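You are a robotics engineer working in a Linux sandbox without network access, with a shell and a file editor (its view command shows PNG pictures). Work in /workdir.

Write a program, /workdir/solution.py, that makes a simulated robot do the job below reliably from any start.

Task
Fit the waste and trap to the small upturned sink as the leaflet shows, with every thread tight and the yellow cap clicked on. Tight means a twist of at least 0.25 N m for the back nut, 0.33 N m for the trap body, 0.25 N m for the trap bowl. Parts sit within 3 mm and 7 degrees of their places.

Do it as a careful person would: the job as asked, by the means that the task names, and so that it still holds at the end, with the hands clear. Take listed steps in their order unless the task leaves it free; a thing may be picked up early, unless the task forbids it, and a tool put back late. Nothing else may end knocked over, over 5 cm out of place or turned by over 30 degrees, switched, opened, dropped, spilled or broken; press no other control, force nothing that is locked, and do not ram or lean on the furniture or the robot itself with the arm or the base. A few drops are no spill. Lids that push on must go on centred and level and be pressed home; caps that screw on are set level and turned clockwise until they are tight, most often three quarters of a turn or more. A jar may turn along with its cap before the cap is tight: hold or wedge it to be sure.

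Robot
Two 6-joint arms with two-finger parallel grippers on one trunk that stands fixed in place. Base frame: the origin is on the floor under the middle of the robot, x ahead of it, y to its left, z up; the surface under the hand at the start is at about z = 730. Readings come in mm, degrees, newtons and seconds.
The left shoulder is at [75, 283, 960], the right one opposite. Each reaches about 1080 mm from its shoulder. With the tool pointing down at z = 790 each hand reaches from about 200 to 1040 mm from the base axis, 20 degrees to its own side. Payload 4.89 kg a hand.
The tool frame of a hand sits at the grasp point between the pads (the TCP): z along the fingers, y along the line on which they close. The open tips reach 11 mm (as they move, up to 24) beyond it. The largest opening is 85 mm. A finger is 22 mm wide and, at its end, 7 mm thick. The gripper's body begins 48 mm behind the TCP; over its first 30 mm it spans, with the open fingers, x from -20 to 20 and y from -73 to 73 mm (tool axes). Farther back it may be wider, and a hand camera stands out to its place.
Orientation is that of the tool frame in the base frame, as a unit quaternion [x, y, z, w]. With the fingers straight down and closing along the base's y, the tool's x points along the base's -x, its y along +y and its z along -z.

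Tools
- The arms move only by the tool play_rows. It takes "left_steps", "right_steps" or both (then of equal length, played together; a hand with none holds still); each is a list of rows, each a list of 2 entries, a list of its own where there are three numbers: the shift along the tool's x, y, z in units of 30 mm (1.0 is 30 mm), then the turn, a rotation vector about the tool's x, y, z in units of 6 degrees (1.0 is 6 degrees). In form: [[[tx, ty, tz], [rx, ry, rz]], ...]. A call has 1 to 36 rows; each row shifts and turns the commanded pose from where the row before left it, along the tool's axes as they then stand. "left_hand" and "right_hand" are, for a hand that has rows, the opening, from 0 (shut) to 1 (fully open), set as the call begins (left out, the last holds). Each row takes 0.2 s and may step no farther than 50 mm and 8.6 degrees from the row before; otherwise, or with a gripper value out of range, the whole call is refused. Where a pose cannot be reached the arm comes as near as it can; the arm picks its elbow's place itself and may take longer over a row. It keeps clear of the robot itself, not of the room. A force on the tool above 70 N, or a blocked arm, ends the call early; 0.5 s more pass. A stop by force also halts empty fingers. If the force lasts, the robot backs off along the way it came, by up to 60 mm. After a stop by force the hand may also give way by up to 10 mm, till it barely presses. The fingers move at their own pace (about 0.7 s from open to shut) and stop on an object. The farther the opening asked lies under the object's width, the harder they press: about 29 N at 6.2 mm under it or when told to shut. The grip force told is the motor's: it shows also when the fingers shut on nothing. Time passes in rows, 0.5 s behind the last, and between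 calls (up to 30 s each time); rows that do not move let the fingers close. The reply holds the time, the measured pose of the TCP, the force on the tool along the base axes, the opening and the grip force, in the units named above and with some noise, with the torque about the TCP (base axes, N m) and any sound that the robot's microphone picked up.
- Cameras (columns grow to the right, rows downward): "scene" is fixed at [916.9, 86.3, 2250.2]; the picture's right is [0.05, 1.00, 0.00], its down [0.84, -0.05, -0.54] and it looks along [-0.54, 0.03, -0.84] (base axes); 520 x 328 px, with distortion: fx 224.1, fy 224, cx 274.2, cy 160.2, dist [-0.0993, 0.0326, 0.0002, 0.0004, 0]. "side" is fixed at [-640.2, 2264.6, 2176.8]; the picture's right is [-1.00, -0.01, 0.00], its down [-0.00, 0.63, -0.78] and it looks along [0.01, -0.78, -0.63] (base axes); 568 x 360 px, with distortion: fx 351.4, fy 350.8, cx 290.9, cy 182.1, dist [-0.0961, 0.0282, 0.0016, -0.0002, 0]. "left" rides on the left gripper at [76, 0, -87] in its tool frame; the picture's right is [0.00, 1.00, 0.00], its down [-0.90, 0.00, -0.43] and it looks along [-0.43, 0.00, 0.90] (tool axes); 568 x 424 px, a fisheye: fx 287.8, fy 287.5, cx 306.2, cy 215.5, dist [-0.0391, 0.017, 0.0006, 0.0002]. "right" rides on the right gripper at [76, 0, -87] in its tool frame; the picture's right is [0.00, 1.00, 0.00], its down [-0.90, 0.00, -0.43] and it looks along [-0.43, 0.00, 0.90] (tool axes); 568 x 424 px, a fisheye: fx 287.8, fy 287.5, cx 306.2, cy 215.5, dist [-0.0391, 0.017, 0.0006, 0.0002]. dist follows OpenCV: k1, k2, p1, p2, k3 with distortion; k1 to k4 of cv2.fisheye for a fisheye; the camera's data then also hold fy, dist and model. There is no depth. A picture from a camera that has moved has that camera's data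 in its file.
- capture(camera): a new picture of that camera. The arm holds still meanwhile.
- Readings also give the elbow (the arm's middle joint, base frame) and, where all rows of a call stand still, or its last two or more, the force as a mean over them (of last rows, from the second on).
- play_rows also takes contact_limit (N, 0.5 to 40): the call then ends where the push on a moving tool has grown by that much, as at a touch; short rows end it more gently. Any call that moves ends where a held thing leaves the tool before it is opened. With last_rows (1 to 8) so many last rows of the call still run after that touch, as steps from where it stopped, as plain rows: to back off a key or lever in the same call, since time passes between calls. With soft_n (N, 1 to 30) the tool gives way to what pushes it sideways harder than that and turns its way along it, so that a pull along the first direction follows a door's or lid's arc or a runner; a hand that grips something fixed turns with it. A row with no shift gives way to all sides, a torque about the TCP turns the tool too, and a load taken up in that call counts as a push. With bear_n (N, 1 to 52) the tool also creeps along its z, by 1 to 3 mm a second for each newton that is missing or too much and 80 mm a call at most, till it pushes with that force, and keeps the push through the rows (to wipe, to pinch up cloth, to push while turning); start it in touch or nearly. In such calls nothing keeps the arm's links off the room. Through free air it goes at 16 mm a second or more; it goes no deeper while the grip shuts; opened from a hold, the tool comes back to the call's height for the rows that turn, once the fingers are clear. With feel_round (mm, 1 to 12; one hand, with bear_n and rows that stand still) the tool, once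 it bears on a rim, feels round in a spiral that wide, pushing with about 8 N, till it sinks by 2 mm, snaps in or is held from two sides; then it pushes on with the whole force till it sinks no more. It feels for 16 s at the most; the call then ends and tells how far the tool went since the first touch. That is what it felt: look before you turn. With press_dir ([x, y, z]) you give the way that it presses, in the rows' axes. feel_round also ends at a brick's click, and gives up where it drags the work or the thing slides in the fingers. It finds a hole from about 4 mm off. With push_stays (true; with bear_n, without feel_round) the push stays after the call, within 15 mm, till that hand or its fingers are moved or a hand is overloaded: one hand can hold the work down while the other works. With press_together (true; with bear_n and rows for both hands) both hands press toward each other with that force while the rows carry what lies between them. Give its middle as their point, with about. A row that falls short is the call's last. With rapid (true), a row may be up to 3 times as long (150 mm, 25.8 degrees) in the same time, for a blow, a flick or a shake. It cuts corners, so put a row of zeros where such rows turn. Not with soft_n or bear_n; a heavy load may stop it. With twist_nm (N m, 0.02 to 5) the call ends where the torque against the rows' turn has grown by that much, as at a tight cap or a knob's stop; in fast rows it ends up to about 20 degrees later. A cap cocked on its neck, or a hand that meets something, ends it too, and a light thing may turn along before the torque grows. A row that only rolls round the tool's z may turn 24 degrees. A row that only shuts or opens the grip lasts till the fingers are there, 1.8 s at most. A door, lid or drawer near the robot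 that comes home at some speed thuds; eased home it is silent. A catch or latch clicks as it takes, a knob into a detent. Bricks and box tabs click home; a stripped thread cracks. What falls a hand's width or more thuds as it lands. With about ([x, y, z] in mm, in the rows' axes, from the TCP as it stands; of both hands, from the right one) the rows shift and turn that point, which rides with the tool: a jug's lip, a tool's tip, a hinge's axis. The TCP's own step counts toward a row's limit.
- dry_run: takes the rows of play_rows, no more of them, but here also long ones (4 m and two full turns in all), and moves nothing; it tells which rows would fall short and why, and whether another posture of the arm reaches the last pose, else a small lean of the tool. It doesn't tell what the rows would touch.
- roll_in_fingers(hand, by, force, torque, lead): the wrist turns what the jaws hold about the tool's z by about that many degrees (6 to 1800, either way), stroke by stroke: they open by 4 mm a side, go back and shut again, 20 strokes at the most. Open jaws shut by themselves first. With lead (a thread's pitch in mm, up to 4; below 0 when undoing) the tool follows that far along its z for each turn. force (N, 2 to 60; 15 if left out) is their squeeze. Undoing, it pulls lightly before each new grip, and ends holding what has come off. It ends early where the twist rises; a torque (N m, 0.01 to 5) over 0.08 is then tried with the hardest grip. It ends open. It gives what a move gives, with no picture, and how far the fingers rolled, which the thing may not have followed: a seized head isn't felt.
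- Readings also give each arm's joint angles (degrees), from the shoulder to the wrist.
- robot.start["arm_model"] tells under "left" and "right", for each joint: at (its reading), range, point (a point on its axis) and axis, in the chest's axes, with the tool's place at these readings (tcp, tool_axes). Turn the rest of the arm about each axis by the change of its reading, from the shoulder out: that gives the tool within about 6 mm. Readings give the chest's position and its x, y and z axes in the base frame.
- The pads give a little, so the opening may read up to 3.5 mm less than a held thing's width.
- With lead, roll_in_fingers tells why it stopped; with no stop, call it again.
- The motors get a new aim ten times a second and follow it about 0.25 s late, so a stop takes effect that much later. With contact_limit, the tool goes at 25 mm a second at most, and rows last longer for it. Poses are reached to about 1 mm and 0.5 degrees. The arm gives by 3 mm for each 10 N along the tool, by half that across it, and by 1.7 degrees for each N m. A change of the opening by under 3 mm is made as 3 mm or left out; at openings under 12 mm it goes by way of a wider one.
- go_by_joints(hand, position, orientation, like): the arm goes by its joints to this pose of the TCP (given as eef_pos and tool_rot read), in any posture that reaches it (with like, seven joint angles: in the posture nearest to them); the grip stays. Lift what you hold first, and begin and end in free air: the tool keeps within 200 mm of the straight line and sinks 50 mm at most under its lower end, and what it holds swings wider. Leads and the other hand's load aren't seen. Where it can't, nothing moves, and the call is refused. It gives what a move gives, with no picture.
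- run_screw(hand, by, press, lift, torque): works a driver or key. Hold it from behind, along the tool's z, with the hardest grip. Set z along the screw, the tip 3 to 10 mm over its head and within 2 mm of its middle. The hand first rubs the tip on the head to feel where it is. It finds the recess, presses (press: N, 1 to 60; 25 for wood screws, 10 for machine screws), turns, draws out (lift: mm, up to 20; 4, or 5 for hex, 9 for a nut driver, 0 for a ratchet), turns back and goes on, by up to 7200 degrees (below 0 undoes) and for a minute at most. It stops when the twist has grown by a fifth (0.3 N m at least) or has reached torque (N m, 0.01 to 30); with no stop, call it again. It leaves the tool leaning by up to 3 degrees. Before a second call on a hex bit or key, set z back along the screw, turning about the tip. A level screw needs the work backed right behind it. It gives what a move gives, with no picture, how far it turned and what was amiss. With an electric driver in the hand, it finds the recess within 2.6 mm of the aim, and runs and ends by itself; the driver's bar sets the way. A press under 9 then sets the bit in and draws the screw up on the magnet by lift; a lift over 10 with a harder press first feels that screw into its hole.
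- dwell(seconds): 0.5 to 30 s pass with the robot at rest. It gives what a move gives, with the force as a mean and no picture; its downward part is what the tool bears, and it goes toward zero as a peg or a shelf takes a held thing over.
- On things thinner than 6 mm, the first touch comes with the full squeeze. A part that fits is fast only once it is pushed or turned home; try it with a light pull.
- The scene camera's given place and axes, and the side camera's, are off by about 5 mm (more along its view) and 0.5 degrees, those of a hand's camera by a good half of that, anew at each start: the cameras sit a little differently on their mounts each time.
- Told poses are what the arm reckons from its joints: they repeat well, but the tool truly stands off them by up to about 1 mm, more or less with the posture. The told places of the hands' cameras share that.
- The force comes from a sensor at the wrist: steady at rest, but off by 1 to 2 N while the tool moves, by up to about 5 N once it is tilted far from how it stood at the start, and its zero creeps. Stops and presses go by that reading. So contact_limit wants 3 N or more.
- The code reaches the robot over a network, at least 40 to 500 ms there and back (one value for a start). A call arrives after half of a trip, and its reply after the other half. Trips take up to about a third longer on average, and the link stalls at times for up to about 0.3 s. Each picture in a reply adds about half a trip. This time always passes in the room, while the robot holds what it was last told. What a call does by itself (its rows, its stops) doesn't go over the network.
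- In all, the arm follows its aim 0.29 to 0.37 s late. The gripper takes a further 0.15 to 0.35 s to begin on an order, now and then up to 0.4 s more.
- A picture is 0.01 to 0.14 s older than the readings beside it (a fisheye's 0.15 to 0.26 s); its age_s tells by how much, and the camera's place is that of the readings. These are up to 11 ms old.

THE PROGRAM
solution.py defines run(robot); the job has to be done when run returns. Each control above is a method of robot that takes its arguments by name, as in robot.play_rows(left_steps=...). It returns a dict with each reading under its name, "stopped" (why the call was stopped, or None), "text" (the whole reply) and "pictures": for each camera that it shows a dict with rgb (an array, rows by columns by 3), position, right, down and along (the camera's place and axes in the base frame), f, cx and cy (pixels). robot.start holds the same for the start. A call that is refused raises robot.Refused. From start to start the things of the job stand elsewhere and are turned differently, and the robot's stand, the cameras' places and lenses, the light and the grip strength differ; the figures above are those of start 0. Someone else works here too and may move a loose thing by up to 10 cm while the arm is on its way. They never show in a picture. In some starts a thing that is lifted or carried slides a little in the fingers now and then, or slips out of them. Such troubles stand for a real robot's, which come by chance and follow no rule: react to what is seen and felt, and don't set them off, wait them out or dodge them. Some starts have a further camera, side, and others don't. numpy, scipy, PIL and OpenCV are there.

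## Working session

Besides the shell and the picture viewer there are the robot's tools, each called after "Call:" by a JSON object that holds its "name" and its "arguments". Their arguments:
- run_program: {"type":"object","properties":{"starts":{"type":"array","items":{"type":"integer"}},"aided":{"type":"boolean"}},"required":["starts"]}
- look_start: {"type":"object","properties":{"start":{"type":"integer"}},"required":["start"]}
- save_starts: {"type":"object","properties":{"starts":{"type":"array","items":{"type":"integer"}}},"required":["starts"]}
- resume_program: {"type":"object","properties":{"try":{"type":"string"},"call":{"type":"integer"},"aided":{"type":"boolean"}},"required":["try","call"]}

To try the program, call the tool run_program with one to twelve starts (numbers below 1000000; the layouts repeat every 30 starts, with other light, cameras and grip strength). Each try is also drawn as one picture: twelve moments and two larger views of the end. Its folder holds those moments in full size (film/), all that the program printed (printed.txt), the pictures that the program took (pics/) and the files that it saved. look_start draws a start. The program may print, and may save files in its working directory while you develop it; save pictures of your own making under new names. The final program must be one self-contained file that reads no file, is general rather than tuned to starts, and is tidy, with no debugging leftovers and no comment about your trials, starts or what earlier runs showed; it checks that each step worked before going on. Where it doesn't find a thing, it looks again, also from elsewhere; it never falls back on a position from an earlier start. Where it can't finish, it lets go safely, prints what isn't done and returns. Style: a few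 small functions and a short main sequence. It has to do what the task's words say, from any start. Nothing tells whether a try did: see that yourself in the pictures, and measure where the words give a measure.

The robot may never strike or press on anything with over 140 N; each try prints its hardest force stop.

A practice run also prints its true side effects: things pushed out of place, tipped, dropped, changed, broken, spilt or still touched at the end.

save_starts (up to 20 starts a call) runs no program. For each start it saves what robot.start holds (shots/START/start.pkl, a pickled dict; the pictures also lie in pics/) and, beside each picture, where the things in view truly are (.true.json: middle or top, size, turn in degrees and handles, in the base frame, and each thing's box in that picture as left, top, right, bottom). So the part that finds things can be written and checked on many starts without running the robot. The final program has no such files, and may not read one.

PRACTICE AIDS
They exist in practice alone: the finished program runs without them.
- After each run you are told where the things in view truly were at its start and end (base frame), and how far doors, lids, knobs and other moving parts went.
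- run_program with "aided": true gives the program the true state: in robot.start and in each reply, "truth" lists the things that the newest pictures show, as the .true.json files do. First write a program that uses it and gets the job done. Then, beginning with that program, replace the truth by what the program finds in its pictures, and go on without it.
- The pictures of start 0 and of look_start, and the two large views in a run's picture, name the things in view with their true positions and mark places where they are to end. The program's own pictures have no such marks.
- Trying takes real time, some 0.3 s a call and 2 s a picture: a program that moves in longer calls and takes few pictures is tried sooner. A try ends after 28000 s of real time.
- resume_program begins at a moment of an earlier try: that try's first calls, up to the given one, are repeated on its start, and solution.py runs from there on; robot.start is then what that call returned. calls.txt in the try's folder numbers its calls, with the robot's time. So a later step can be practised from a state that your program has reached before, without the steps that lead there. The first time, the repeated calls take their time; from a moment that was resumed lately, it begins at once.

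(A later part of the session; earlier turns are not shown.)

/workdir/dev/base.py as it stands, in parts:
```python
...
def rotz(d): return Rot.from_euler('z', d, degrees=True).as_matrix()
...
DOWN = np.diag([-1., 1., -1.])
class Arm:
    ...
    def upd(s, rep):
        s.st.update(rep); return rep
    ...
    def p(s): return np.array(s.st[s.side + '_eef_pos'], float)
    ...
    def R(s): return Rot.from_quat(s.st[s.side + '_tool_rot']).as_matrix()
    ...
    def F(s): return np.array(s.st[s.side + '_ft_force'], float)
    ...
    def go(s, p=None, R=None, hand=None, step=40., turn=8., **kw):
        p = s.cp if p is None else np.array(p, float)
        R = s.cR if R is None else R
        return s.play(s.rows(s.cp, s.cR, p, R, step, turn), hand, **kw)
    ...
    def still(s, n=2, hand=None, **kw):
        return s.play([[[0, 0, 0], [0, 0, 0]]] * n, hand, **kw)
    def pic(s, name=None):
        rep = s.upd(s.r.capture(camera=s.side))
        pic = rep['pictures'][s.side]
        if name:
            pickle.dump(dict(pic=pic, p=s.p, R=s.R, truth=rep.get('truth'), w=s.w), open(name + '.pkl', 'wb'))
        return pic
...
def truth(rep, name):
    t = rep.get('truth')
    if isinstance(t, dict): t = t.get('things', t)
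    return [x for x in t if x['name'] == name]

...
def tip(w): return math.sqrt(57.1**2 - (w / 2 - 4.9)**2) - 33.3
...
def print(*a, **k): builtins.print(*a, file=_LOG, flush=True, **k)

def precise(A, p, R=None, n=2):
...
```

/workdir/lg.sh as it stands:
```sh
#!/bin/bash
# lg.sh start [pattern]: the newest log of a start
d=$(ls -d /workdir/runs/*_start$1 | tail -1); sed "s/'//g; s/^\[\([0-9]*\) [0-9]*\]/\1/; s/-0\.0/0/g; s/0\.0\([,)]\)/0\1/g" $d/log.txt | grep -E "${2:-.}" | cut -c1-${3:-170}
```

```bash
cd /workdir; ./lg.sh 11 . 150 | sed 's/ Tz [-0-9.]*//; s/ q7 [-0-9.]*//; s/  */ /g' | head -75
```

```text
360 examine trap seal v3 0.55 (99.8,-185.5,-130.5) t0 err(-0.2,-0.3,0.2) tt0 
360 plan seat_goals open 73 room 2.9 tilt 0 yaw 60 -> (-1,0,81) tilt 0 yaw -0 room 8.6
363 {} 2 (100.9,-185.9,-77.4) F (-0.4,-0.5,0.1) w 73.3 
364 {contact_limit: 6} 8 (99.4,-185.3,-116.0) F (-1.2,-0.3,0.2) w 73.3 
365 {} 1 (99.8,-185.4,-115.0) F (-1.2,-0.4,0.1) w 58.0 
366 {} 1 (99.2,-184.9,-113.1) F (-1.5,0.2,1.4) w 51.5 stopped in row 1 (right hand): the held 
367 {} 1 (100.1,-185.4,-112.2) F (-1.1,0.5,0.1) w 51.5 
368 {} 1 (100,-185.3,-110.2) F (-0.8,0.2,0) w 51.5 
369 {} 1 (100.1,-185.3,-108.1) F (-0.7,-0.4,-0.5) w 51.5 
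370 {} 1 (98.0,-184.2,-106.3) F (-6.2,4.4,3.7) w 44.5 
371 {} 1 (98.5,-184.7,-105.2) F (-4.2,2.7,3.2) w 38.0 
372 {} 1 (99.8,-185.9,-104.5) F (-2.7,-0.5,3.3) w 30.7 
373 {} 1 (99.7,-185.9,-104.0) F (-1.6,-0.5,2.9) w 23.9 
373 !! TROUBLE in take_hold the fingers missed the trap seal
374 {} 1 (99.6,-185.9,-104.9) F (-0.7,-0.5,0.4) w 35.9 
381 examine trap seal v7 0.51 (110.2,-205.0,-128.7) t19 err(0.2,0.2,2.0) tt19 
381 plan seat_goals open 73 room 7.1 tilt 19 yaw -62 -> (-1,0,81) tilt 0 yaw 0 room 8.6
384 {} 2 (109.3,-211.0,-72.4) F (-0.7,-0.7,-0.5) w 73.3 
385 {contact_limit: 6} 9 (112.0,-210.7,-112.3) F (-1.0,-0.5,0) w 73.3 
386 {} 1 (111.7,-210.7,-111.3) F (0,-0.5,0.2) w 52.5 
387 {} 1 (111.5,-210.6,-109.3) F (-0.6,0,0.5) w 52.5 
388 {} 1 (111.8,-211.1,-107.6) F (-1.5,-3.2,2.7) w 42.9 
389 {} 1 (111.8,-210.9,-107.3) F (-0.3,-1.1,1.8) w 38.5 
390 {} 1 (112.1,-211.4,-106.8) F (-0.4,-0.5,-0.2) w 31.2 
391 {} 1 (112.1,-211.4,-106.7) F (-0.4,-0.2,-0.4) w 24.4 
391 !! TROUBLE in take_hold the fingers missed the trap seal
392 {} 1 (112.1,-211.4,-106.7) F (-0.5,-0.5,-0.2) w 36.4 
399 examine trap seal v11 0.51 (108.3,-195.8,-129.4) t17 err(-0.7,0.4,1.3) tt19 
399 plan seat_goals open 73 room 4.3 tilt 17 yaw -44 -> (-1,0,81) tilt 0 yaw -0 room 8.6
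402 {} 2 (107.3,-201.4,-75.9) F (-0.6,-0.9,-0.4) w 73.3 
403 {contact_limit: 6} 9 (110.6,-199.2,-116.4) F (-0.6,0,0.3) w 73.3 
404 {} 1 (110.7,-199.4,-115.4) F (-0.6,-0.3,-0.4) w 57.7 
405 {} 1 (111.0,-199.5,-113.4) F (-0.9,-0.2,-0.6) w 57.7 
406 {} 1 (111.0,-199.6,-112.3) F (-0.5,-0.3,-0.6) w 57.7 
407 {} 1 (110.8,-199.6,-110.4) F (-0.8,-0.1,-0.7) w 57.7 
408 {} 1 (110.8,-199.5,-108.3) F (-0.1,0.1,-0.8) w 54.1 
409 {} 1 (110.9,-199.4,-107.2) F (-0.6,-0.2,-0.4) w 55.9 
410 {} 1 (110.6,-199.6,-105.3) F (-0.6,-0.6,0) w 46.0 stopped in row 1 (right hand): the held 
411 {} 1 (110.3,-201.2,-104.1) F (-2.0,-2.2,0.1) w 38.5 
412 {} 1 (111.1,-201.2,-103.8) F (-0.6,-2.4,0.1) w 31.7 
413 {} 1 (110.6,-201.8,-102.7) F (-2.4,-2.5,-0.2) w 23.9 
413 !! TROUBLE in take_hold the fingers missed the trap seal
414 {} 1 (110.9,-200.6,-102.8) F (-0.8,-0.4,0) w 35.9 
421 examine trap seal v15 0.53 (118.2,-184.0,-129.3) t18 err(-0.8,0.2,1.4) tt18 
421 plan seat_goals open 73 room 6.6 tilt 18 yaw 16 -> (-1,0,81) tilt 0 yaw 0 room 8.6
424 {} 2 (124.9,-192.2,-74.0) F (-1.2,-0.2,-0.5) w 73.3 
425 {contact_limit: 6} 8 (123.2,-185.0,-112.9) F (-0.6,-0.2,-0.2) w 73.3 
426 {} 1 (124.6,-184.7,-108.1) F (0.8,2.4,5.1) w 50.7 
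427 {} 1 (124.8,-185.1,-108.1) F (-0.8,0,-0.4) w 52.0 stopped in row 1 (right hand): the held 
428 {} 1 (124.6,-185.5,-108.0) F (1.5,0.9,1.9) w 52.5 
429 {} 1 (123.8,-185.7,-107.1) F (-0.5,0,-0.9) w 52.0 
430 {} 1 (123.8,-185.7,-106.2) F (-0.5,0.1,-1.0) w 44.7 
431 {} 1 (123.8,-185.9,-105.0) F (-1.1,-0.3,-1.2) w 38.0 
432 {} 1 (124.9,-186.0,-104.2) F (-0.5,-0.2,-1.3) w 30.7 
433 {} 1 (124.9,-187.0,-103.3) F (0.9,-1.5,1.5) w 24.4 
433 !! TROUBLE in take_hold the fingers missed the trap seal
434 {} 1 (124.4,-185.5,-104.3) F (-0.6,-0.3,-0.8) w 36.4 
441 examine trap seal v19 0.52 (118.1,-184.3,-129.5) t18 err(-0.9,0.9,1.2) tt18 
441 plan seat_goals open 73 room 6.0 tilt 18 yaw 16 -> (-1,0,81) tilt 0 yaw 0 room 8.6
444 {} 2 (124.7,-192.9,-73.8) F (-0.9,0.1,-0.4) w 73.3 
445 {contact_limit: 6} 9 (122.4,-186.5,-113.6) F (-0.9,-0.5,0.1) w 73.3 
446 {} 1 (122.8,-186.4,-112.2) F (-1.0,0.1,-0.1) w 57.7 
447 {} 1 (123.0,-186.4,-110.3) F (-0.4,-0.7,-0.8) w 57.7 
448 {} 1 (123.1,-186.4,-109.3) F (-0.9,0.1,-0.9) w 57.7 
449 {} 1 (122.9,-186.2,-107.1) F (-0.6,-0.3,-1.1) w 57.7 
450 {} 1 (123.5,-186.7,-106.1) F (-0.9,-0.1,-1.2) w 56.4 
451 {} 1 (123.8,-186.7,-105.2) F (-0.9,0.1,-0.5) w 56.7 
452 {} 1 (125.1,-188.2,-103.2) F (-0.4,-2.9,1.4) w 31.7 stopped in row 1 (right hand): the held 
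453 {} 1 (125.3,-186.7,-102.9) F (1.2,-3.5,3.4) w 24.7 
453 !! TROUBLE in take_hold the fingers missed the trap seal
454 {} 1 (125.3,-186.7,-102.8) F (-0.7,-0.5,-0.7) w 36.4 
461 examine trap seal v23 0.53 (114.5,-176.5,-129.4) t14 err(-0.5,0.7,1.3) tt15 
461 plan seat_goals open 73 room 5.0 tilt 14 yaw 45 -> (-1,0,81) tilt 0 yaw -0 room 8.6
464 {} 2 (121.9,-179.4,-73.4) F (-1.4,0.3,-0.2) w 73.3 
465 {contact_limit: 6} 8 (118.2,-175.0,-113.2) F (-1.0,0.3,-0.4) w 73.3 
```

```bash
cd /workdir; cat > dev/x1.py <<'E'
def run(robot):
    st = dict(robot.start); R = Arm(robot, 'right', st)
    def ring():
        R.pic(); t = truth(st, 'trap seal')[0]; return t
    def say(tag):
        t = ring(); print(f"{st['time_s']:.1f} {tag}: tips {R.p[2]-tip(R.w):.1f} w {R.w} g {st['right_grasp_force']} Fz {R.F[2]} ring {t['centre']} t{t['tilt']}")
    c = np.array([520, -300, 0.]); Rt = rotz(30) @ DOWN
    R.go(c + [0, 0, 900], Rt)
    for cmd in (57, 56, 55, 53.5):
        t = ring()
        if abs(t['centre'][2] - 751.5) > 1.1: print('not on stand', t['centre']); break
        precise(R, c + [0, 0, 790], Rt); R.still(1, hand=70)
        R.go(c + [0, 0, 741.5 + tip(56)], step=15); print('--- cmd', cmd)
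        R.still(1, hand=cmd); say('closed'); R.still(3); say('wait')
        R.go(R.cp + [0, 0, 14], step=7); say('up')
        for i in range(3):
            R.upd(robot.dwell(seconds=2)); say('dwell')
        R.go(c + [0, 0, 741.5 + tip(56)], step=4, contact_limit=4); R.still(1, hand=70); say('back')
E
cat dev/base.py dev/x1.py > solution.py
```

```text
(no output)
```

Call:
{"name": "run_program", "arguments": {"starts": [11], "aided": true}}

```text
start 11: the program ran to its end; ended at 86 s after 85 calls; force stops 0; side effects: none; picture: runs/036_start11/film.png
truly, at the start (base frame, mm): rubber washer middle [320.0, 70.0, 751.0], turned -90.0 degrees; overflow collar middle [431.0, 70.0, 751.0], turned 0.0 degrees; rubber washer middle [320.0, 155.0, 751.0], turned -90.0 degrees; tail seal middle [567.0, 50.0, 745.0], turned 115.0 degrees; dip tube middle [552.0, -394.0, 775.0], turned 59.0 degrees; trap seal middle [520.0, -300.0, 751.0], turned -90.0 degrees; back nut middle [447.0, 163.0, 747.0], turned 38.0 degrees; trap body middle [320.0, -340.0, 773.0], turned -90.0 degrees; trap bowl middle [428.0, -466.0, 754.0], turned 8.0 degrees; blanking cap middle [393.0, -368.0, 749.0], turned -65.0 degrees; small upturned sink middle [420.0, -115.0, 811.0], turned -90.0 degrees; wooden parts board middle [420.0, -115.0, 742.0], turned -90.0 degrees; waste leaflet middle [714.0, -139.0, 863.0], turned -87.0 degrees
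truly, at the end (base frame, mm): rubber washer middle [320.0, 70.0, 751.0], turned -90.0 degrees; overflow collar middle [431.0, 70.0, 751.0], turned 0.0 degrees; rubber washer middle [320.0, 155.0, 751.0], turned -90.0 degrees; tail seal middle [567.0, 50.0, 745.0], turned 115.0 degrees; dip tube middle [552.0, -394.0, 775.0], turned 59.0 degrees; trap seal middle [519.0, -300.0, 751.0], turned -89.0 degrees; back nut middle [447.0, 163.0, 747.0], turned 38.0 degrees; trap body middle [320.0, -340.0, 773.0], turned -90.0 degrees; trap bowl middle [428.0, -466.0, 754.0], turned 8.0 degrees; blanking cap middle [393.0, -368.0, 749.0], turned -65.0 degrees; small upturned sink middle [420.0, -115.0, 811.0], turned -90.0 degrees; wooden parts board middle [420.0, -115.0, 742.0], turned -90.0 degrees; waste leaflet middle [714.0, -139.0, 863.0], turned -87.0 degrees
```

```bash
cd /workdir; ./lg.sh 11 | sed 's/\.0,/,/g'
```

```text
--- cmd 57
9.3 closed: tips 742.0 w 57.7 g 0.7 Fz 0.6 ring [520, -300, 752.0] t1
10.8 wait: tips 742.0 w 57.7 g 0.5 Fz 0.4 ring [520, -300, 752.0] t1
12.1 up: tips 755.5 w 57.7 g 0.1 Fz -0.5 ring [519, -300, 765.0] t1
14.9 dwell: tips 755.5 w 57.7 g 0.2 Fz -0.7 ring [520, -300, 764.0] t1
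17.7 dwell: tips 755.5 w 57.7 g 1.2 Fz -0.7 ring [520, -300, 764.0] t1
20.5 dwell: tips 755.5 w 57.7 g 0.8 Fz -0.7 ring [520, -300, 764.0] t1
23.5 back: tips 744.9 w 70.5 g 0.1 Fz 0.5 ring [520, -300, 751.0] t0
--- cmd 56
30.8 closed: tips 741.9 w 57.7 g 4.1 Fz 0.1 ring [520, -301, 752.0] t1
32.3 wait: tips 741.9 w 57.7 g 4.5 Fz -0.1 ring [520, -301, 752.0] t1
33.6 up: tips 755.8 w 56.4 g 0.2 Fz -0.2 ring [520, -301, 760.0] t1
36.4 dwell: tips 755.8 w 55.9 g 0.1 Fz -0.3 ring [520, -301, 751.0] t0
39.2 dwell: tips 755.8 w 55.9 g 0.0 Fz -0.1 ring [520, -301, 751.0] t0
42.1 dwell: tips 755.8 w 55.9 g 0.1 Fz -0.3 ring [520, -301, 751.0] t0
  stopped: stopped in row 1 (right hand): the held thing left the tool; the commanded pose is now the
44.9 back: tips 757.6 w 69.9 g 0.0 Fz 0.5 ring [520, -301, 751.0] t0
--- cmd 55
51.3 closed: tips 742.3 w 57.7 g 6.1 Fz 0.5 ring [521, -301, 752.0] t1
52.8 wait: tips 742.4 w 57.7 g 6.7 Fz 0.2 ring [521, -301, 752.0] t1
  stopped: stopped in row 2 (right hand): the held thing left the tool; the commanded pose is now the
54.0 up: tips 755.9 w 55.6 g 0.6 Fz -0.1 ring [520, -301, 760.0] t1
56.8 dwell: tips 755.8 w 55.1 g 0.0 Fz -0.4 ring [520, -300, 751.0] t0
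59.6 dwell: tips 755.8 w 55.1 g 0.1 Fz 0.0 ring [520, -300, 751.0] t0
62.4 dwell: tips 755.8 w 55.1 g 0.1 Fz 0.0 ring [520, -300, 751.0] t0
  stopped: stopped in row 3 (right hand): the force on the tool changed by as much as was asked; the 
65.1 back: tips 757.9 w 69.9 g 0.0 Fz -0.6 ring [520, -300, 751.0] t0
--- cmd 53.5
71.5 closed: tips 742.4 w 57.7 g 13.8 Fz 1.0 ring [520, -300, 753.0] t4
73.0 wait: tips 742.5 w 57.7 g 13.2 Fz 1.0 ring [520, -300, 753.0] t4
  stopped: stopped in row 2 (right hand): the held thing left the tool; the commanded pose is now the
74.3 up: tips 755.3 w 53.3 g 0.4 Fz -0.2 ring [519, -300, 759.0] t1
77.1 dwell: tips 755.2 w 52.8 g 0.0 Fz -0.3 ring [519, -300, 751.0] t0
79.9 dwell: tips 755.2 w 52.8 g 0.1 Fz -0.3 ring [519, -300, 751.0] t0
82.7 dwell: tips 755.2 w 52.8 g 0.1 Fz -0.4 ring [519, -300, 751.0] t0
  stopped: stopped in row 2 (right hand): the force on the tool changed by as much as was asked; the 
85.5 back: tips 758.4 w 69.9 g 0.0 Fz -0.7 ring [519, -300, 751.0] t0
```

```bash
cd /workdir && wc -l src/*.py && cat src/a_pose.py src/b_shape.py
```

```text
   87 src/a_pose.py
  169 src/b_shape.py
  263 src/c_view.py
  113 src/d_arm.py
  137 src/e_bench.py
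  134 src/f_find.py
  113 src/g_hold.py
  209 src/h_work.py
 1225 total
"""Fit the waste and the bottle trap to the upturned sink, in the order of the leaflet.

Lengths are in mm and angles in degrees. A pose is a 4 x 4 matrix in the base frame.
"""
import math
from dataclasses import dataclass, replace
from functools import lru_cache
from itertools import product

import cv2
import numpy as np
from numpy.linalg import inv, norm
from scipy.spatial.transform import Rotation

X, Y, Z = np.eye(3)
DOWN = np.diag([-1.0, 1.0, -1.0, 1.0])


class Trouble(Exception):
    """A step did not go as meant and has to be looked at afresh."""


# ---------------------------------------------------------------- poses

def shift(vector):
    pose = np.eye(4)
    pose[:3, 3] = vector
    return pose


def turn(axis, angle, about=np.zeros(3)):
    pose = np.eye(4)
    pose[:3, :3] = cv2.Rodrigues(np.radians(angle) * np.asarray(axis, float))[0]
    pose[:3, 3] = about - pose[:3, :3] @ about
    return pose


def moved(pose, points):
    return points @ pose[:3, :3].T + pose[:3, 3]


def unit(vectors):
    return vectors / (norm(vectors, axis=-1, keepdims=True) + 1e-12)


def cross(a, b):
    return a[..., [1, 2, 0]] * b[..., [2, 0, 1]] - a[..., [2, 0, 1]] * b[..., [1, 2, 0]]


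def rotation_vector(pose):
    return Rotation.from_matrix(pose[:3, :3]).as_rotvec(degrees=True)


def angle_between(a, b):
    return math.degrees(math.atan2(norm(cross(a, b)), a @ b))


def aligning(a, b, about=np.zeros(3)):
    """The shortest turn that takes the direction a to b."""
    axis = cross(a, b)
    return turn(unit(axis) if norm(axis) > 1e-9 else X, angle_between(a, b), about)


def heading(pose):
    """The turn about the vertical that is left once the pose is stood upright."""
    level = aligning(pose[:3, 2], Z) @ pose
    return math.degrees(math.atan2(level[1, 0], level[0, 0]))


def wrapped(angle):
    return (angle + 180) % 360 - 180


def hand_down(point, yaw):
    return shift(point) @ turn(Z, yaw) @ DOWN


def raised(pose, rise):
    return shift(Z * rise) @ pose


def tilt_of(pose):
    return angle_between(pose[:3, 2], Z)


def ranked(entries):
    return sorted(entries, key=lambda entry: -entry[0])


# ---------------------------------------------------------------- shapes

def pipe(bottom, top, outer, inner=0.0, x=0.0, y=0.0):
    """An upright pipe; a pipe is its two ends and its two radii."""
    return [x, y, bottom, x, y, top, outer, inner]


def branch(start, end, z, outer, inner=0.0):
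    return [start, 0, z, end, 0, z, outer, inner]


class Shape:
    """A union of pipes in its own frame. Those of the filling take up room but show no edges."""

    def __init__(self, *pipes, filling=(), spacing=3.0):
        self.drawn = len(pipes)
        pipes = np.array([*pipes, *filling], float)
        self.base, self.outer, self.inner = pipes[:, :3], pipes[:, 6], pipes[:, 7]
        self.length = norm(pipes[:, 3:6] - self.base, axis=1)
        self.axis = unit(pipes[:, 3:6] - self.base)
        self.spacing = spacing
        rims, skin, core = [], [], []
        for k, length, outer, inner in zip(range(self.drawn), self.length, self.outer, self.inner):
            rims += [self.circle(k, at, radius, spacing) for at in (0, length) for radius in (outer, inner) if radius]
            skin += [self.circle(k, at, outer, 5)[0] for at in np.linspace(0, length, 2 + int(length / 5))]
            middle = max((outer + inner) / 2, outer - 5)
            count = 1 + int(length / 12)
            core += [self.circle(k, (at + 0.5) * length / count, middle, 4 * spacing)[0] for at in range(count)]
        self.rims, self.tangents = (np.vstack(column) for column in zip(*rims))
        self.skin, self.core = np.vstack(skin), np.vstack(core)
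        self.radius = norm(self.skin, axis=1).max()
        ends, reach = pipes[:, :6].reshape(-1, 2, 3), (self.outer[:, None] * (1 - abs(self.axis)))[:, None]
        self.box = (ends - reach).min((0, 1)), (ends + reach).max((0, 1))

    def circle(self, k, at, radius, spacing):
        angles = np.linspace(0, 2 * np.pi, 4 * max(2, round(radius * 1.6 / spacing)), endpoint=False)[:, None]
        spokes = np.cos(angles) * Y + np.sin(angles) * cross(self.axis[k], Y)
        return self.base[k] + at * self.axis[k] + radius * spokes, cross(self.axis[k], spokes)

    def distance(self, points):
        """How far each point lies outside the material."""
        offsets = points[:, None] - self.base
        along = (offsets * self.axis).sum(-1)
        radial = np.sqrt(np.maximum((offsets ** 2).sum(-1) - along ** 2, 0))
        across = np.maximum(radial - self.outer, np.where(self.inner > 0, self.inner - radial, -np.inf))
        beyond = np.maximum(-along, along - self.length)
        outside = np.hypot(np.maximum(across, 0), np.maximum(beyond, 0))
        return (outside + np.minimum(np.maximum(across, beyond), 0)).min(1)

    def hides(self, points, eye, skin=0.3):
        """Whether material lies between each point and the eye."""
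        rays = eye - points
        along = points @ self.axis.T - (self.base * self.axis).sum(1)
        rate = rays @ self.axis.T + 1e-9
        ends = (skin - along) / rate, (self.length - skin - along) / rate
        enter, leave = np.maximum(np.minimum(*ends), 0), np.minimum(np.maximum(*ends), 1)
        a = (rays ** 2).sum(1)[:, None] - rate ** 2 + 1e-6
        b = (points * rays).sum(1)[:, None] - rays @ self.base.T - along * rate
        c = ((points[:, None] - self.base) ** 2).sum(-1) - along ** 2
        first, nearest, last = (c + t * (2 * b + t * a) for t in (enter, np.clip(-b / a, enter, leave), leave))
        in_wall = (self.inner == 0) | (np.maximum(first, last) > (self.inner + skin) ** 2)
        return ((enter < leave) & (nearest < (self.outer - skin) ** 2) & in_wall).any(1)

    def outline(self, eye):
        """Points on the edges that an eye sees, and the edges' directions."""
        points, tangents = [self.rims], [self.tangents]
        for base, axis, length, outer in zip(self.base[:self.drawn], self.axis, self.length, self.outer):
            toward = eye - base - (eye - base) @ axis * axis
            cosine = outer / norm(toward)
            if cosine < 1:
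                count = max(1, round(length / self.spacing))
                line = base + np.outer((np.arange(count) + 0.5) * length / count, axis) + outer * cosine * unit(toward)
                side = outer * math.sqrt(1 - cosine ** 2) * unit(cross(axis, toward))
                points += [line + side, line - side]
                tangents.append(np.tile(axis, (2 * count, 1)))
        points, tangents = np.vstack(points), np.vstack(tangents)
        seen = ~self.hides(points, eye)
        return points[seen], tangents[seen]


@dataclass(eq=False)
class Part:
    """A thing on the bench. Its origin is the middle of its axis; a branch that matters points along x."""
    name: str
    shape: Shape
    colour: tuple = (0, 0, 0)  # logarithms: brightness, red over green, blue over green
    rests: tuple = (0,)  # the tilts in which it can lie
    reversible: bool = False
    seat: float = 0  # its height, when fitted, over the top of the sink's tail
    entry: float = 0  # how far over its seat it is set down
    tips: float = 0  # how far up its axis the fingertips go
    shut: float = 0  # the opening that holds it
    soft: bool = False
    torque: float = 0  # the twist that its thread is given, N m
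    press: float = 0  # the opening with which the fingertips press it home
    pose: np.ndarray = None
    turned: float = 0  # how far it has been screwed on
    fast: bool = False  # whether it has been felt to be tight, or heard to click

    @property
    def round(self):
        return not self.shape.base[:, 0].any()

    def across(self, z):
        """Its outer diameter near a height on its axis."""
        radii = norm(self.shape.skin[:, :2], axis=1)
        return 2 * radii[(abs(self.shape.skin[:, 2] - z) < 7.5) & (radii < self.shape.outer[0] + 0.1)].max()


def kit():
    """The parts in the leaflet's order."""
    washer = Part("lower washer", Shape(pipe(-2.5, 2.5, 28.8, 20.2)), (-1.65, 0, 0), reversible=True,
                  seat=-62.5, entry=2.5, tips=-4.5, shut=54, press=43)
    body = Shape(pipe(-33, 19.3, 27.6, 20.6), pipe(18.5, 33.7, 22.6, 19.6), branch(21, 62.8, 1, 16, 12.8),
                 branch(-22, -57, -4, 7.75), pipe(-4, 31, 7.75, 4.3, x=-57), pipe(10, 19, 10.5, x=-57),
                 filling=[pipe(-20, 20, 22, 19), pipe(-22, -14, 22, 12)])
    return [
        washer,
        Part("overflow collar", Shape(pipe(-11, 11, 26.8, 20.6), branch(22, 57.8, 0, 8.9, 6)), (-0.75, -0.02, 0.03),
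             (0, 90), True, seat=-48.6, tips=-5, shut=46, press=43),
        replace(washer, name="upper washer", seat=-35, entry=0),
        Part("back nut", Shape(pipe(-7, 7, 27.8, 20.6)), (-1.1, -0.45, -0.3), (0, 90), True,
             seat=-25.3, entry=7.5, tips=-3, shut=45, torque=0.34),
        Part("tail seal", Shape(pipe(3, 5.5, 19.6, 11.5), pipe(-5.5, 3.5, 14.3, 11.5), spacing=2), (-1.1, 1.05, -0.2),
             (0, 35, 180), seat=-2.5, entry=4, tips=-1.5, shut=22, soft=True, press=28),
        Part("trap body", body, (0.05, 0, 0), (0, 90, 180), seat=21, entry=7.5, tips=3, shut=40, torque=0.44),
        Part("dip tube", Shape(pipe(-35, 35, 13.6, 11.8)), (-0.7, 0.04, -0.04), (0, 90), True,
             seat=43, tips=17, shut=15, press=20),
        Part("trap seal", Shape(pipe(-2.5, 2.5, 28.9, 23.5)), (-0.75, -0.48, 0.55), reversible=True,
             seat=42, entry=38.5, tips=-4.5, shut=24, soft=True, press=49),
        Part("trap bowl", Shape(pipe(-24, 23.5, 27.6, 23), filling=[pipe(20, 24, 24.5)]), (0.1, 0, 0), (0, 90, 180),
             seat=69, entry=6, tips=1.5, shut=42, torque=0.32),
        Part("yellow cap", Shape(pipe(-9, 8.8, 10.7, 8), filling=[pipe(6, 9.3, 9)], spacing=1.5), (-0.7, 0.27, -1.3),
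             (0, 90, 180), seat=48, entry=1, tips=-3, shut=10)]


def fingertip(width):
    """How far the fingertips reach beyond the TCP at an opening."""
    return math.sqrt(57.1 ** 2 - (width / 2 - 4.9) ** 2) - 33.3


def hand_blocks(width):
    """The gripper as blocks, each given by its eight corners in the tool frame; the last three are out of sight."""
    half, tip = width / 2, fingertip(width)
    finger = [(11, (half, half + 7, tip), (half, half + 7, tip - 38)),
              (8, (half + 7, half + 13, tip - 6), (half + 7, half + 13, tip - 38)),
              (19.5, (half, half + 31, tip - 40), (half - 2, half + 31, tip - 55)),
              (14, (half + 17, half + 31, tip - 50), (52, 70, -88)),
              (19.5, (half - 2, half + 12, tip - 48), (6, 22, -80))]
    blocks = [[[x, side * y, z] for *ys, z in ends for y in ys for x in (-reach, reach)]
              for reach, *ends in finger for side in (-1, 1)]
    for xs, reach, zs in (((-20, 20), 42, (-48, -100)), ((-38, 38), 38, (-97, -200)),
                          ((-55, -30), 16, (-82, -122)), ((62, 98), 15, (-80, -115))):
        blocks.append([[x, y, z] for z in zs for y in (-reach, reach) for x in xs])
    return np.array(blocks, float)


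@lru_cache(None)
def hand_points(width):
    """Points all through the gripper, the closer together the nearer its tips."""
    points = []
    for corners in hand_blocks(width).reshape(-1, 2, 2, 2, 3):
        spacing = 5.5 - min(corners[..., 2].max(), 0) / 4.5
        sides = (norm(np.diff(corners, axis=k), axis=-1).max() for k in range(3))
        shares = (np.linspace([1, 0], [0, 1], 1 + math.ceil(side / spacing)) for side in sides)
        points.append(np.einsum("ai,bj,ck,ijkx->abcx", *shares, corners).reshape(-1, 3))
    return np.vstack(points)
```

```bash
cd /workdir && cat src/d_arm.py src/e_bench.py
```

```text
# ---------------------------------------------------------------- arms

WRIST_RANGE = 168


def line(start, goal, stride=45.0, roll_near=0):
    """Poses along the straight line, a row apart, with the roll about the fingers taken nearest to a given one."""
    change = inv(start) @ goal
    lean, way = rotation_vector(aligning(Z, change[:3, 2])), (goal - start)[:3, 3]
    roll = roll_near + wrapped(heading(change) - roll_near)
    count = max(1, math.ceil(max(norm(way) / stride, (norm(lean) + abs(roll)) / 8.2)))
    return [shift(way * k / count) @ start @ turn(lean, k / count) @ turn(Z, roll * k / count) for k in range(1, count + 1)]


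class Arm:
    """One arm: its readings, its kinematics and its moves."""

    def __init__(self, robot, side):
        self.robot, self.side = robot, side
        self.outward = 1 if side == "left" else -1
        self.model = {key: np.array(value) for key, value in robot.start["arm_model"][side].items()}
        self.chest = shift(robot.start["chest position"])
        self.wrist_sense = round(self.model["axis"][6] @ self.model["tool_axes"][2])
        self.mount, self.bias = np.eye(4), np.zeros(3)
        self.load, self.heard = None, ""
        self.read(robot.start)
        self.aim = self.pose

    def read(self, reply):
        self.pose = shift(reply[self.side + "_eef_pos"] - self.bias)
        self.pose[:3, :3] = Rotation.from_quat(reply[self.side + "_tool_rot"]).as_matrix()
        self.torque = reply[self.side + "_ft_torque"][2]
        self.width = reply[self.side + "_grip_width"]
        self.joints = np.array(reply[self.side + "_joint angles"])
        self.heard += "".join(row for row in reply["text"].splitlines() if "heard" in row)

    def chain(self, joints):
        """The tool's pose, and a point on each joint with its axis, at these joint angles."""
        link, points, axes = self.chest, [], []
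        for point, axis, change in zip(self.model["point"], self.model["axis"], joints - self.model["at"]):
            points.append(moved(link, point))
            axes.append(link[:3, :3] @ axis)
            link = link @ turn(axis, change, point)
        tool = shift(self.model["tcp"])
        tool[:3, :3] = self.model["tool_axes"].T
        return link @ tool, np.array(points), np.array(axes)

    def solve(self, goal):
        """The joint angles that reach a pose, or None."""
        joints = self.model["at"].copy()
        for _ in range(40):
            tool, points, axes = self.chain(joints)
            spin = np.radians(rotation_vector(goal @ inv(tool)))
            error = np.r_[(goal[:3, 3] - tool[:3, 3]) / 300, spin]
            if norm(error) < 2e-3:
                joints[6] = wrapped(joints[6])
                low, high = self.model["range"][:6].T
                inside = np.all((joints[:6] >= np.minimum(low + 4, 0)) & (joints[:6] <= np.maximum(high - 4, 0)))
                off_shoulder = norm((points[6] - points[0])[:2]) > 232
                return joints if inside and off_shoulder and joints[3] > 20 and abs(joints[6]) < WRIST_RANGE else None
            jacobian = np.hstack([cross(axes, tool[:3, 3] - points) / 300, axes]).T
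            step = np.degrees(np.linalg.solve(jacobian.T @ jacobian + 1e-3 * np.eye(7), jacobian.T @ error))
            step[:6] /= max(1, abs(step[:6]).max() / 20)
            joints += step
        return None

    def winding(self, joints):
        """How far the wrist can still turn clockwise."""
        return WRIST_RANGE - self.wrist_sense * joints[6]

    def follow(self, poses, opening=None, **options):
        """Go through poses, a row each, and tell whether a limit that was asked for ended the move."""
        for first in range(0, len(poses), 36):
            ends = poses[first:first + 36]
            steps = [inv(before) @ after for before, after in zip([self.aim] + ends, ends)]
            call = {self.side + "_steps": np.round([[step[:3, 3] / 30, rotation_vector(step) / 6] for step in steps], 5).tolist()}
            if opening is not None and first == 0:
                call[self.side + "_hand"] = float(np.clip(opening / 85, 0, 1))
            reply = self.robot.play_rows(**call, **options)
            self.read(reply)
            stopped = reply["stopped"]
            self.aim = self.pose if stopped or "bear_n" in options else ends[-1]
            if stopped and "asked" not in stopped and "feel_round" not in options and (self.load or "left the" not in stopped):
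                raise Trouble(stopped)
            if stopped:
                return True
        return False

    def stay(self, opening=None, rows=1, **options):
        return self.follow([self.aim] * rows, opening, **options)

    def reach(self, poses, opening=None):
        """Follow poses through free air and come to rest at the last."""
        self.follow(poses + poses[-1:], opening)
        self.aim = self.pose
        if norm((self.pose - poses[-1])[:3, 3]) > 8 or norm(rotation_vector(inv(self.pose) @ poses[-1])) > 6:
            raise Trouble("the %s arm fell short" % self.side)

    def touch(self, goal, force=4):
        """Go gently toward a pose and tell whether something was met."""
        return self.follow(line(self.aim, goal, 5), contact_limit=force)

    def twist(self, angle, **options):
        """Roll clockwise about the fingers, and tell whether a limit ended it."""
        count = math.ceil(abs(angle) / 18)
        return self.follow([self.aim @ turn(Z, angle * k / count) for k in range(1, count + 1)], **options)

    def look(self):
        picture = dict(self.robot.capture(camera=self.side)["pictures"][self.side])
        picture["position"] = picture["position"] - self.bias
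        return View(picture, self.pose, self.width, self.mount)


# ---------------------------------------------------------------- the bench

TABLE, BOARD, STAND, BASIN = -152, -142, -133, -65  # heights from the top of the sink's tail
AHEAD = np.array([500, 0, 730.0 - TABLE])
SPOUT = -90  # the way in which the overflow spout and the trap's outlet point
SINK = Shape(pipe(BASIN - 0.5, 0, 19.4, 15.5), spacing=2, filling=[
    pipe(BOARD, -140, 125), pipe(BOARD, -110, 112), pipe(-110, -80, 105), pipe(-80, -70, 98), pipe(-70, BASIN - 0.5, 88, 15.5)])
STANDS = Shape(pipe(BOARD, -128, 19, x=100, y=-270), *(
    pipe(BOARD, top, radius, x=x, y=y) for x, y, boss in ((-100, 185, 19), (-100, 270, 19), (100, -185, 22.5))
    for top, radius in ((STAND, 26), (STAND + 4, boss))))


class Bench:
    """The arms and what stands before them, as far as it is known. Places are reckoned from the top of the sink's tail."""

    def __init__(self, robot):
        self.arms = [Arm(robot, "left"), Arm(robot, "right")]
        self.parts = kit()
        self.collar, self.body, self.trap_seal, self.cap = (self.parts[k] for k in (1, 5, 7, 9))
        self.sink = Part("sink", SINK, (-1.15, 0.28, -1.25), pose=shift(AHEAD))
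        self.stands = Part("stands", STANDS, pose=shift(AHEAD))

    @property
    def origin(self):
        return self.stands.pose[:3, 3]

    def level(self, points):
        """The height of the table, the board or the basin under points."""
        offsets = abs(points - self.origin)
        on_basin = norm((points - self.sink.pose[:3, 3])[..., :2], axis=-1) < 88
        return self.origin[2] + np.select([on_basin, (offsets[..., 0] < 150) & (offsets[..., 1] < 320)], [BASIN, BOARD], TABLE)

    def others(self, part, point=None, within=np.inf):
        """The sink and the other parts whose poses are known."""
        known = [other for other in self.parts if other is not part and other.pose is not None]
        return [self.sink] + [other for other in known if point is None or norm(other.pose[:3, 3] - point) < within]

    def room_gap(self, points):
        """How near points come to the wall and to the leaflet's sloping stand."""
        x, y, z = (points - self.origin).T
        leaflet = np.max([0.89 * (183 - x) + 0.454 * (z - TABLE), abs(y) - 310, z - 113], axis=0)
        return min(leaflet.min(), y.min() + 625)

    def gap(self, points, skip=None):
        """How near points come to anything. Heights are known best, so a gap over the table counts threefold."""
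        x, y, z = (points - self.origin).T
        board = np.max([abs(x) - 150, abs(y) - 320, 3 * (z - BOARD)], axis=0)
        gap = min(3 * (z.min() - TABLE), board.min(), self.room_gap(points))
        for thing in self.others(skip) + [self.stands]:
            inside = moved(inv(thing.pose), points)
            inside = inside[np.all((inside > thing.shape.box[0] - gap) & (inside < thing.shape.box[1] + gap), axis=1)]
            gap = thing.shape.distance(inside).min(initial=gap)
        return gap

    def arm_gap(self, tool):
        """How near the working arm's links come to the room with the tool at a pose; none is left out of reach."""
        joints = self.arm.solve(tool)
        if joints is None:
            return -np.inf
        points = self.arm.chain(joints)[1][3:]
        return self.room_gap(np.vstack([points, (points[1:] + points[:-1]) / 2])) - 65

    def seat(self, part):
        """The pose that a part has when it is fitted: the body in line with the collar, the cap on the body's spigot."""
        guide = {self.body: self.collar, self.cap: self.body}.get(part)
        yaw = heading(guide.pose) if guide and guide.pose is not None else SPOUT
        return self.sink.pose @ turn(Z, yaw) @ shift([-57 * (part is self.cap), 0, part.seat])

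    def misfit(self, part):
        """How far a part is off its seat: sideways, upward, in tilt and in its turn."""
        off = inv(self.seat(part)) @ part.pose
        return norm(off[:2, 3]), off[2, 3], tilt_of(off), 0 if part.round else heading(off)

    def carries(self, part):
        """Whether the part sits on the work, home or not."""
        if part.pose is None:
            return False
        aside, above, tilt, _ = self.misfit(part)
        return aside < 8 and -6 < above < part.entry + 50 and tilt < 30


# ---------------------------------------------------------------- moving about

def go(bench, goal, opening=None):
    """Take the working hand to a pose, over whatever is in its way."""
    arm = bench.arm
    joints = arm.solve(goal)
    if joints is None:
        raise Trouble("a pose is out of the %s arm's reach" % arm.side)
    points = np.vstack([hand_points(round(width)) for width in (arm.width, opening or arm.width)])
    if arm.load:
        points = np.vstack([points, moved(inv(arm.pose) @ arm.load.pose, arm.load.shape.skin)])
    held = arm.load and inv(arm.pose) @ arm.load.pose
    for height in max(arm.aim[2, 3], goal[2, 3]) + np.arange(0, 400, 20):
        first, last = (raised(pose, height - pose[2, 3]) for pose in (arm.aim, goal))
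        across = line(first, last, roll_near=arm.winding(arm.joints) - arm.winding(joints))
        if all(bench.gap(moved(pose, points), arm.load) > 12 for pose in [first] + across):
            break
    arm.reach(line(arm.aim, first) + across + line(last, goal), opening)
    if arm.load:
        arm.load.pose = arm.pose @ held


def park(bench, arm):
    goal = hand_down(bench.origin + (-100, 330 * arm.outward, 240), 0)
    bench.arm = arm
    if norm((arm.pose - goal)[:3, 3]) > 20:
        go(bench, goal)


def employ(bench, arm):
    """Give the work to one arm, and send the other out of its way."""
    if arm is not bench.arm:
        park(bench, bench.arm)
        bench.arm = arm


def arms_for(bench, point):
    """The arms, first the one on the side of a point; over the sink, first the one at work."""
    aside = (point - bench.sink.pose[:3, 3])[:2]
    return sorted(bench.arms, key=lambda arm: -arm.outward * aside[1] if norm(aside) > 90 else arm is not bench.arm)


def views_round(bench, point, offset=(-60, 0, 95), yaws=(-110, 0, 110), lean=0):
    """Pictures of a point from several sides. It lies at the offset from the TCP, or as near it as room and reach allow."""
    views = []
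    for yaw in sorted(yaws, reverse=heading(bench.arm.pose @ DOWN) > 0):
        pose = shift(point) @ turn(Z, yaw) @ turn(Y, -lean) @ DOWN
        goals = (raised(pose, rise) @ shift(-X * ahead - offset) for rise in range(0, 160, 15) for ahead in (0, 45, -45, 90))
        goal = next((goal for goal in goals if bench.gap(moved(goal, hand_points(85))) > 15 and bench.arm_gap(goal) > 5), None)
        if goal is not None:
            go(bench, goal, 85)
            views.append(bench.arm.look())
    return views
```

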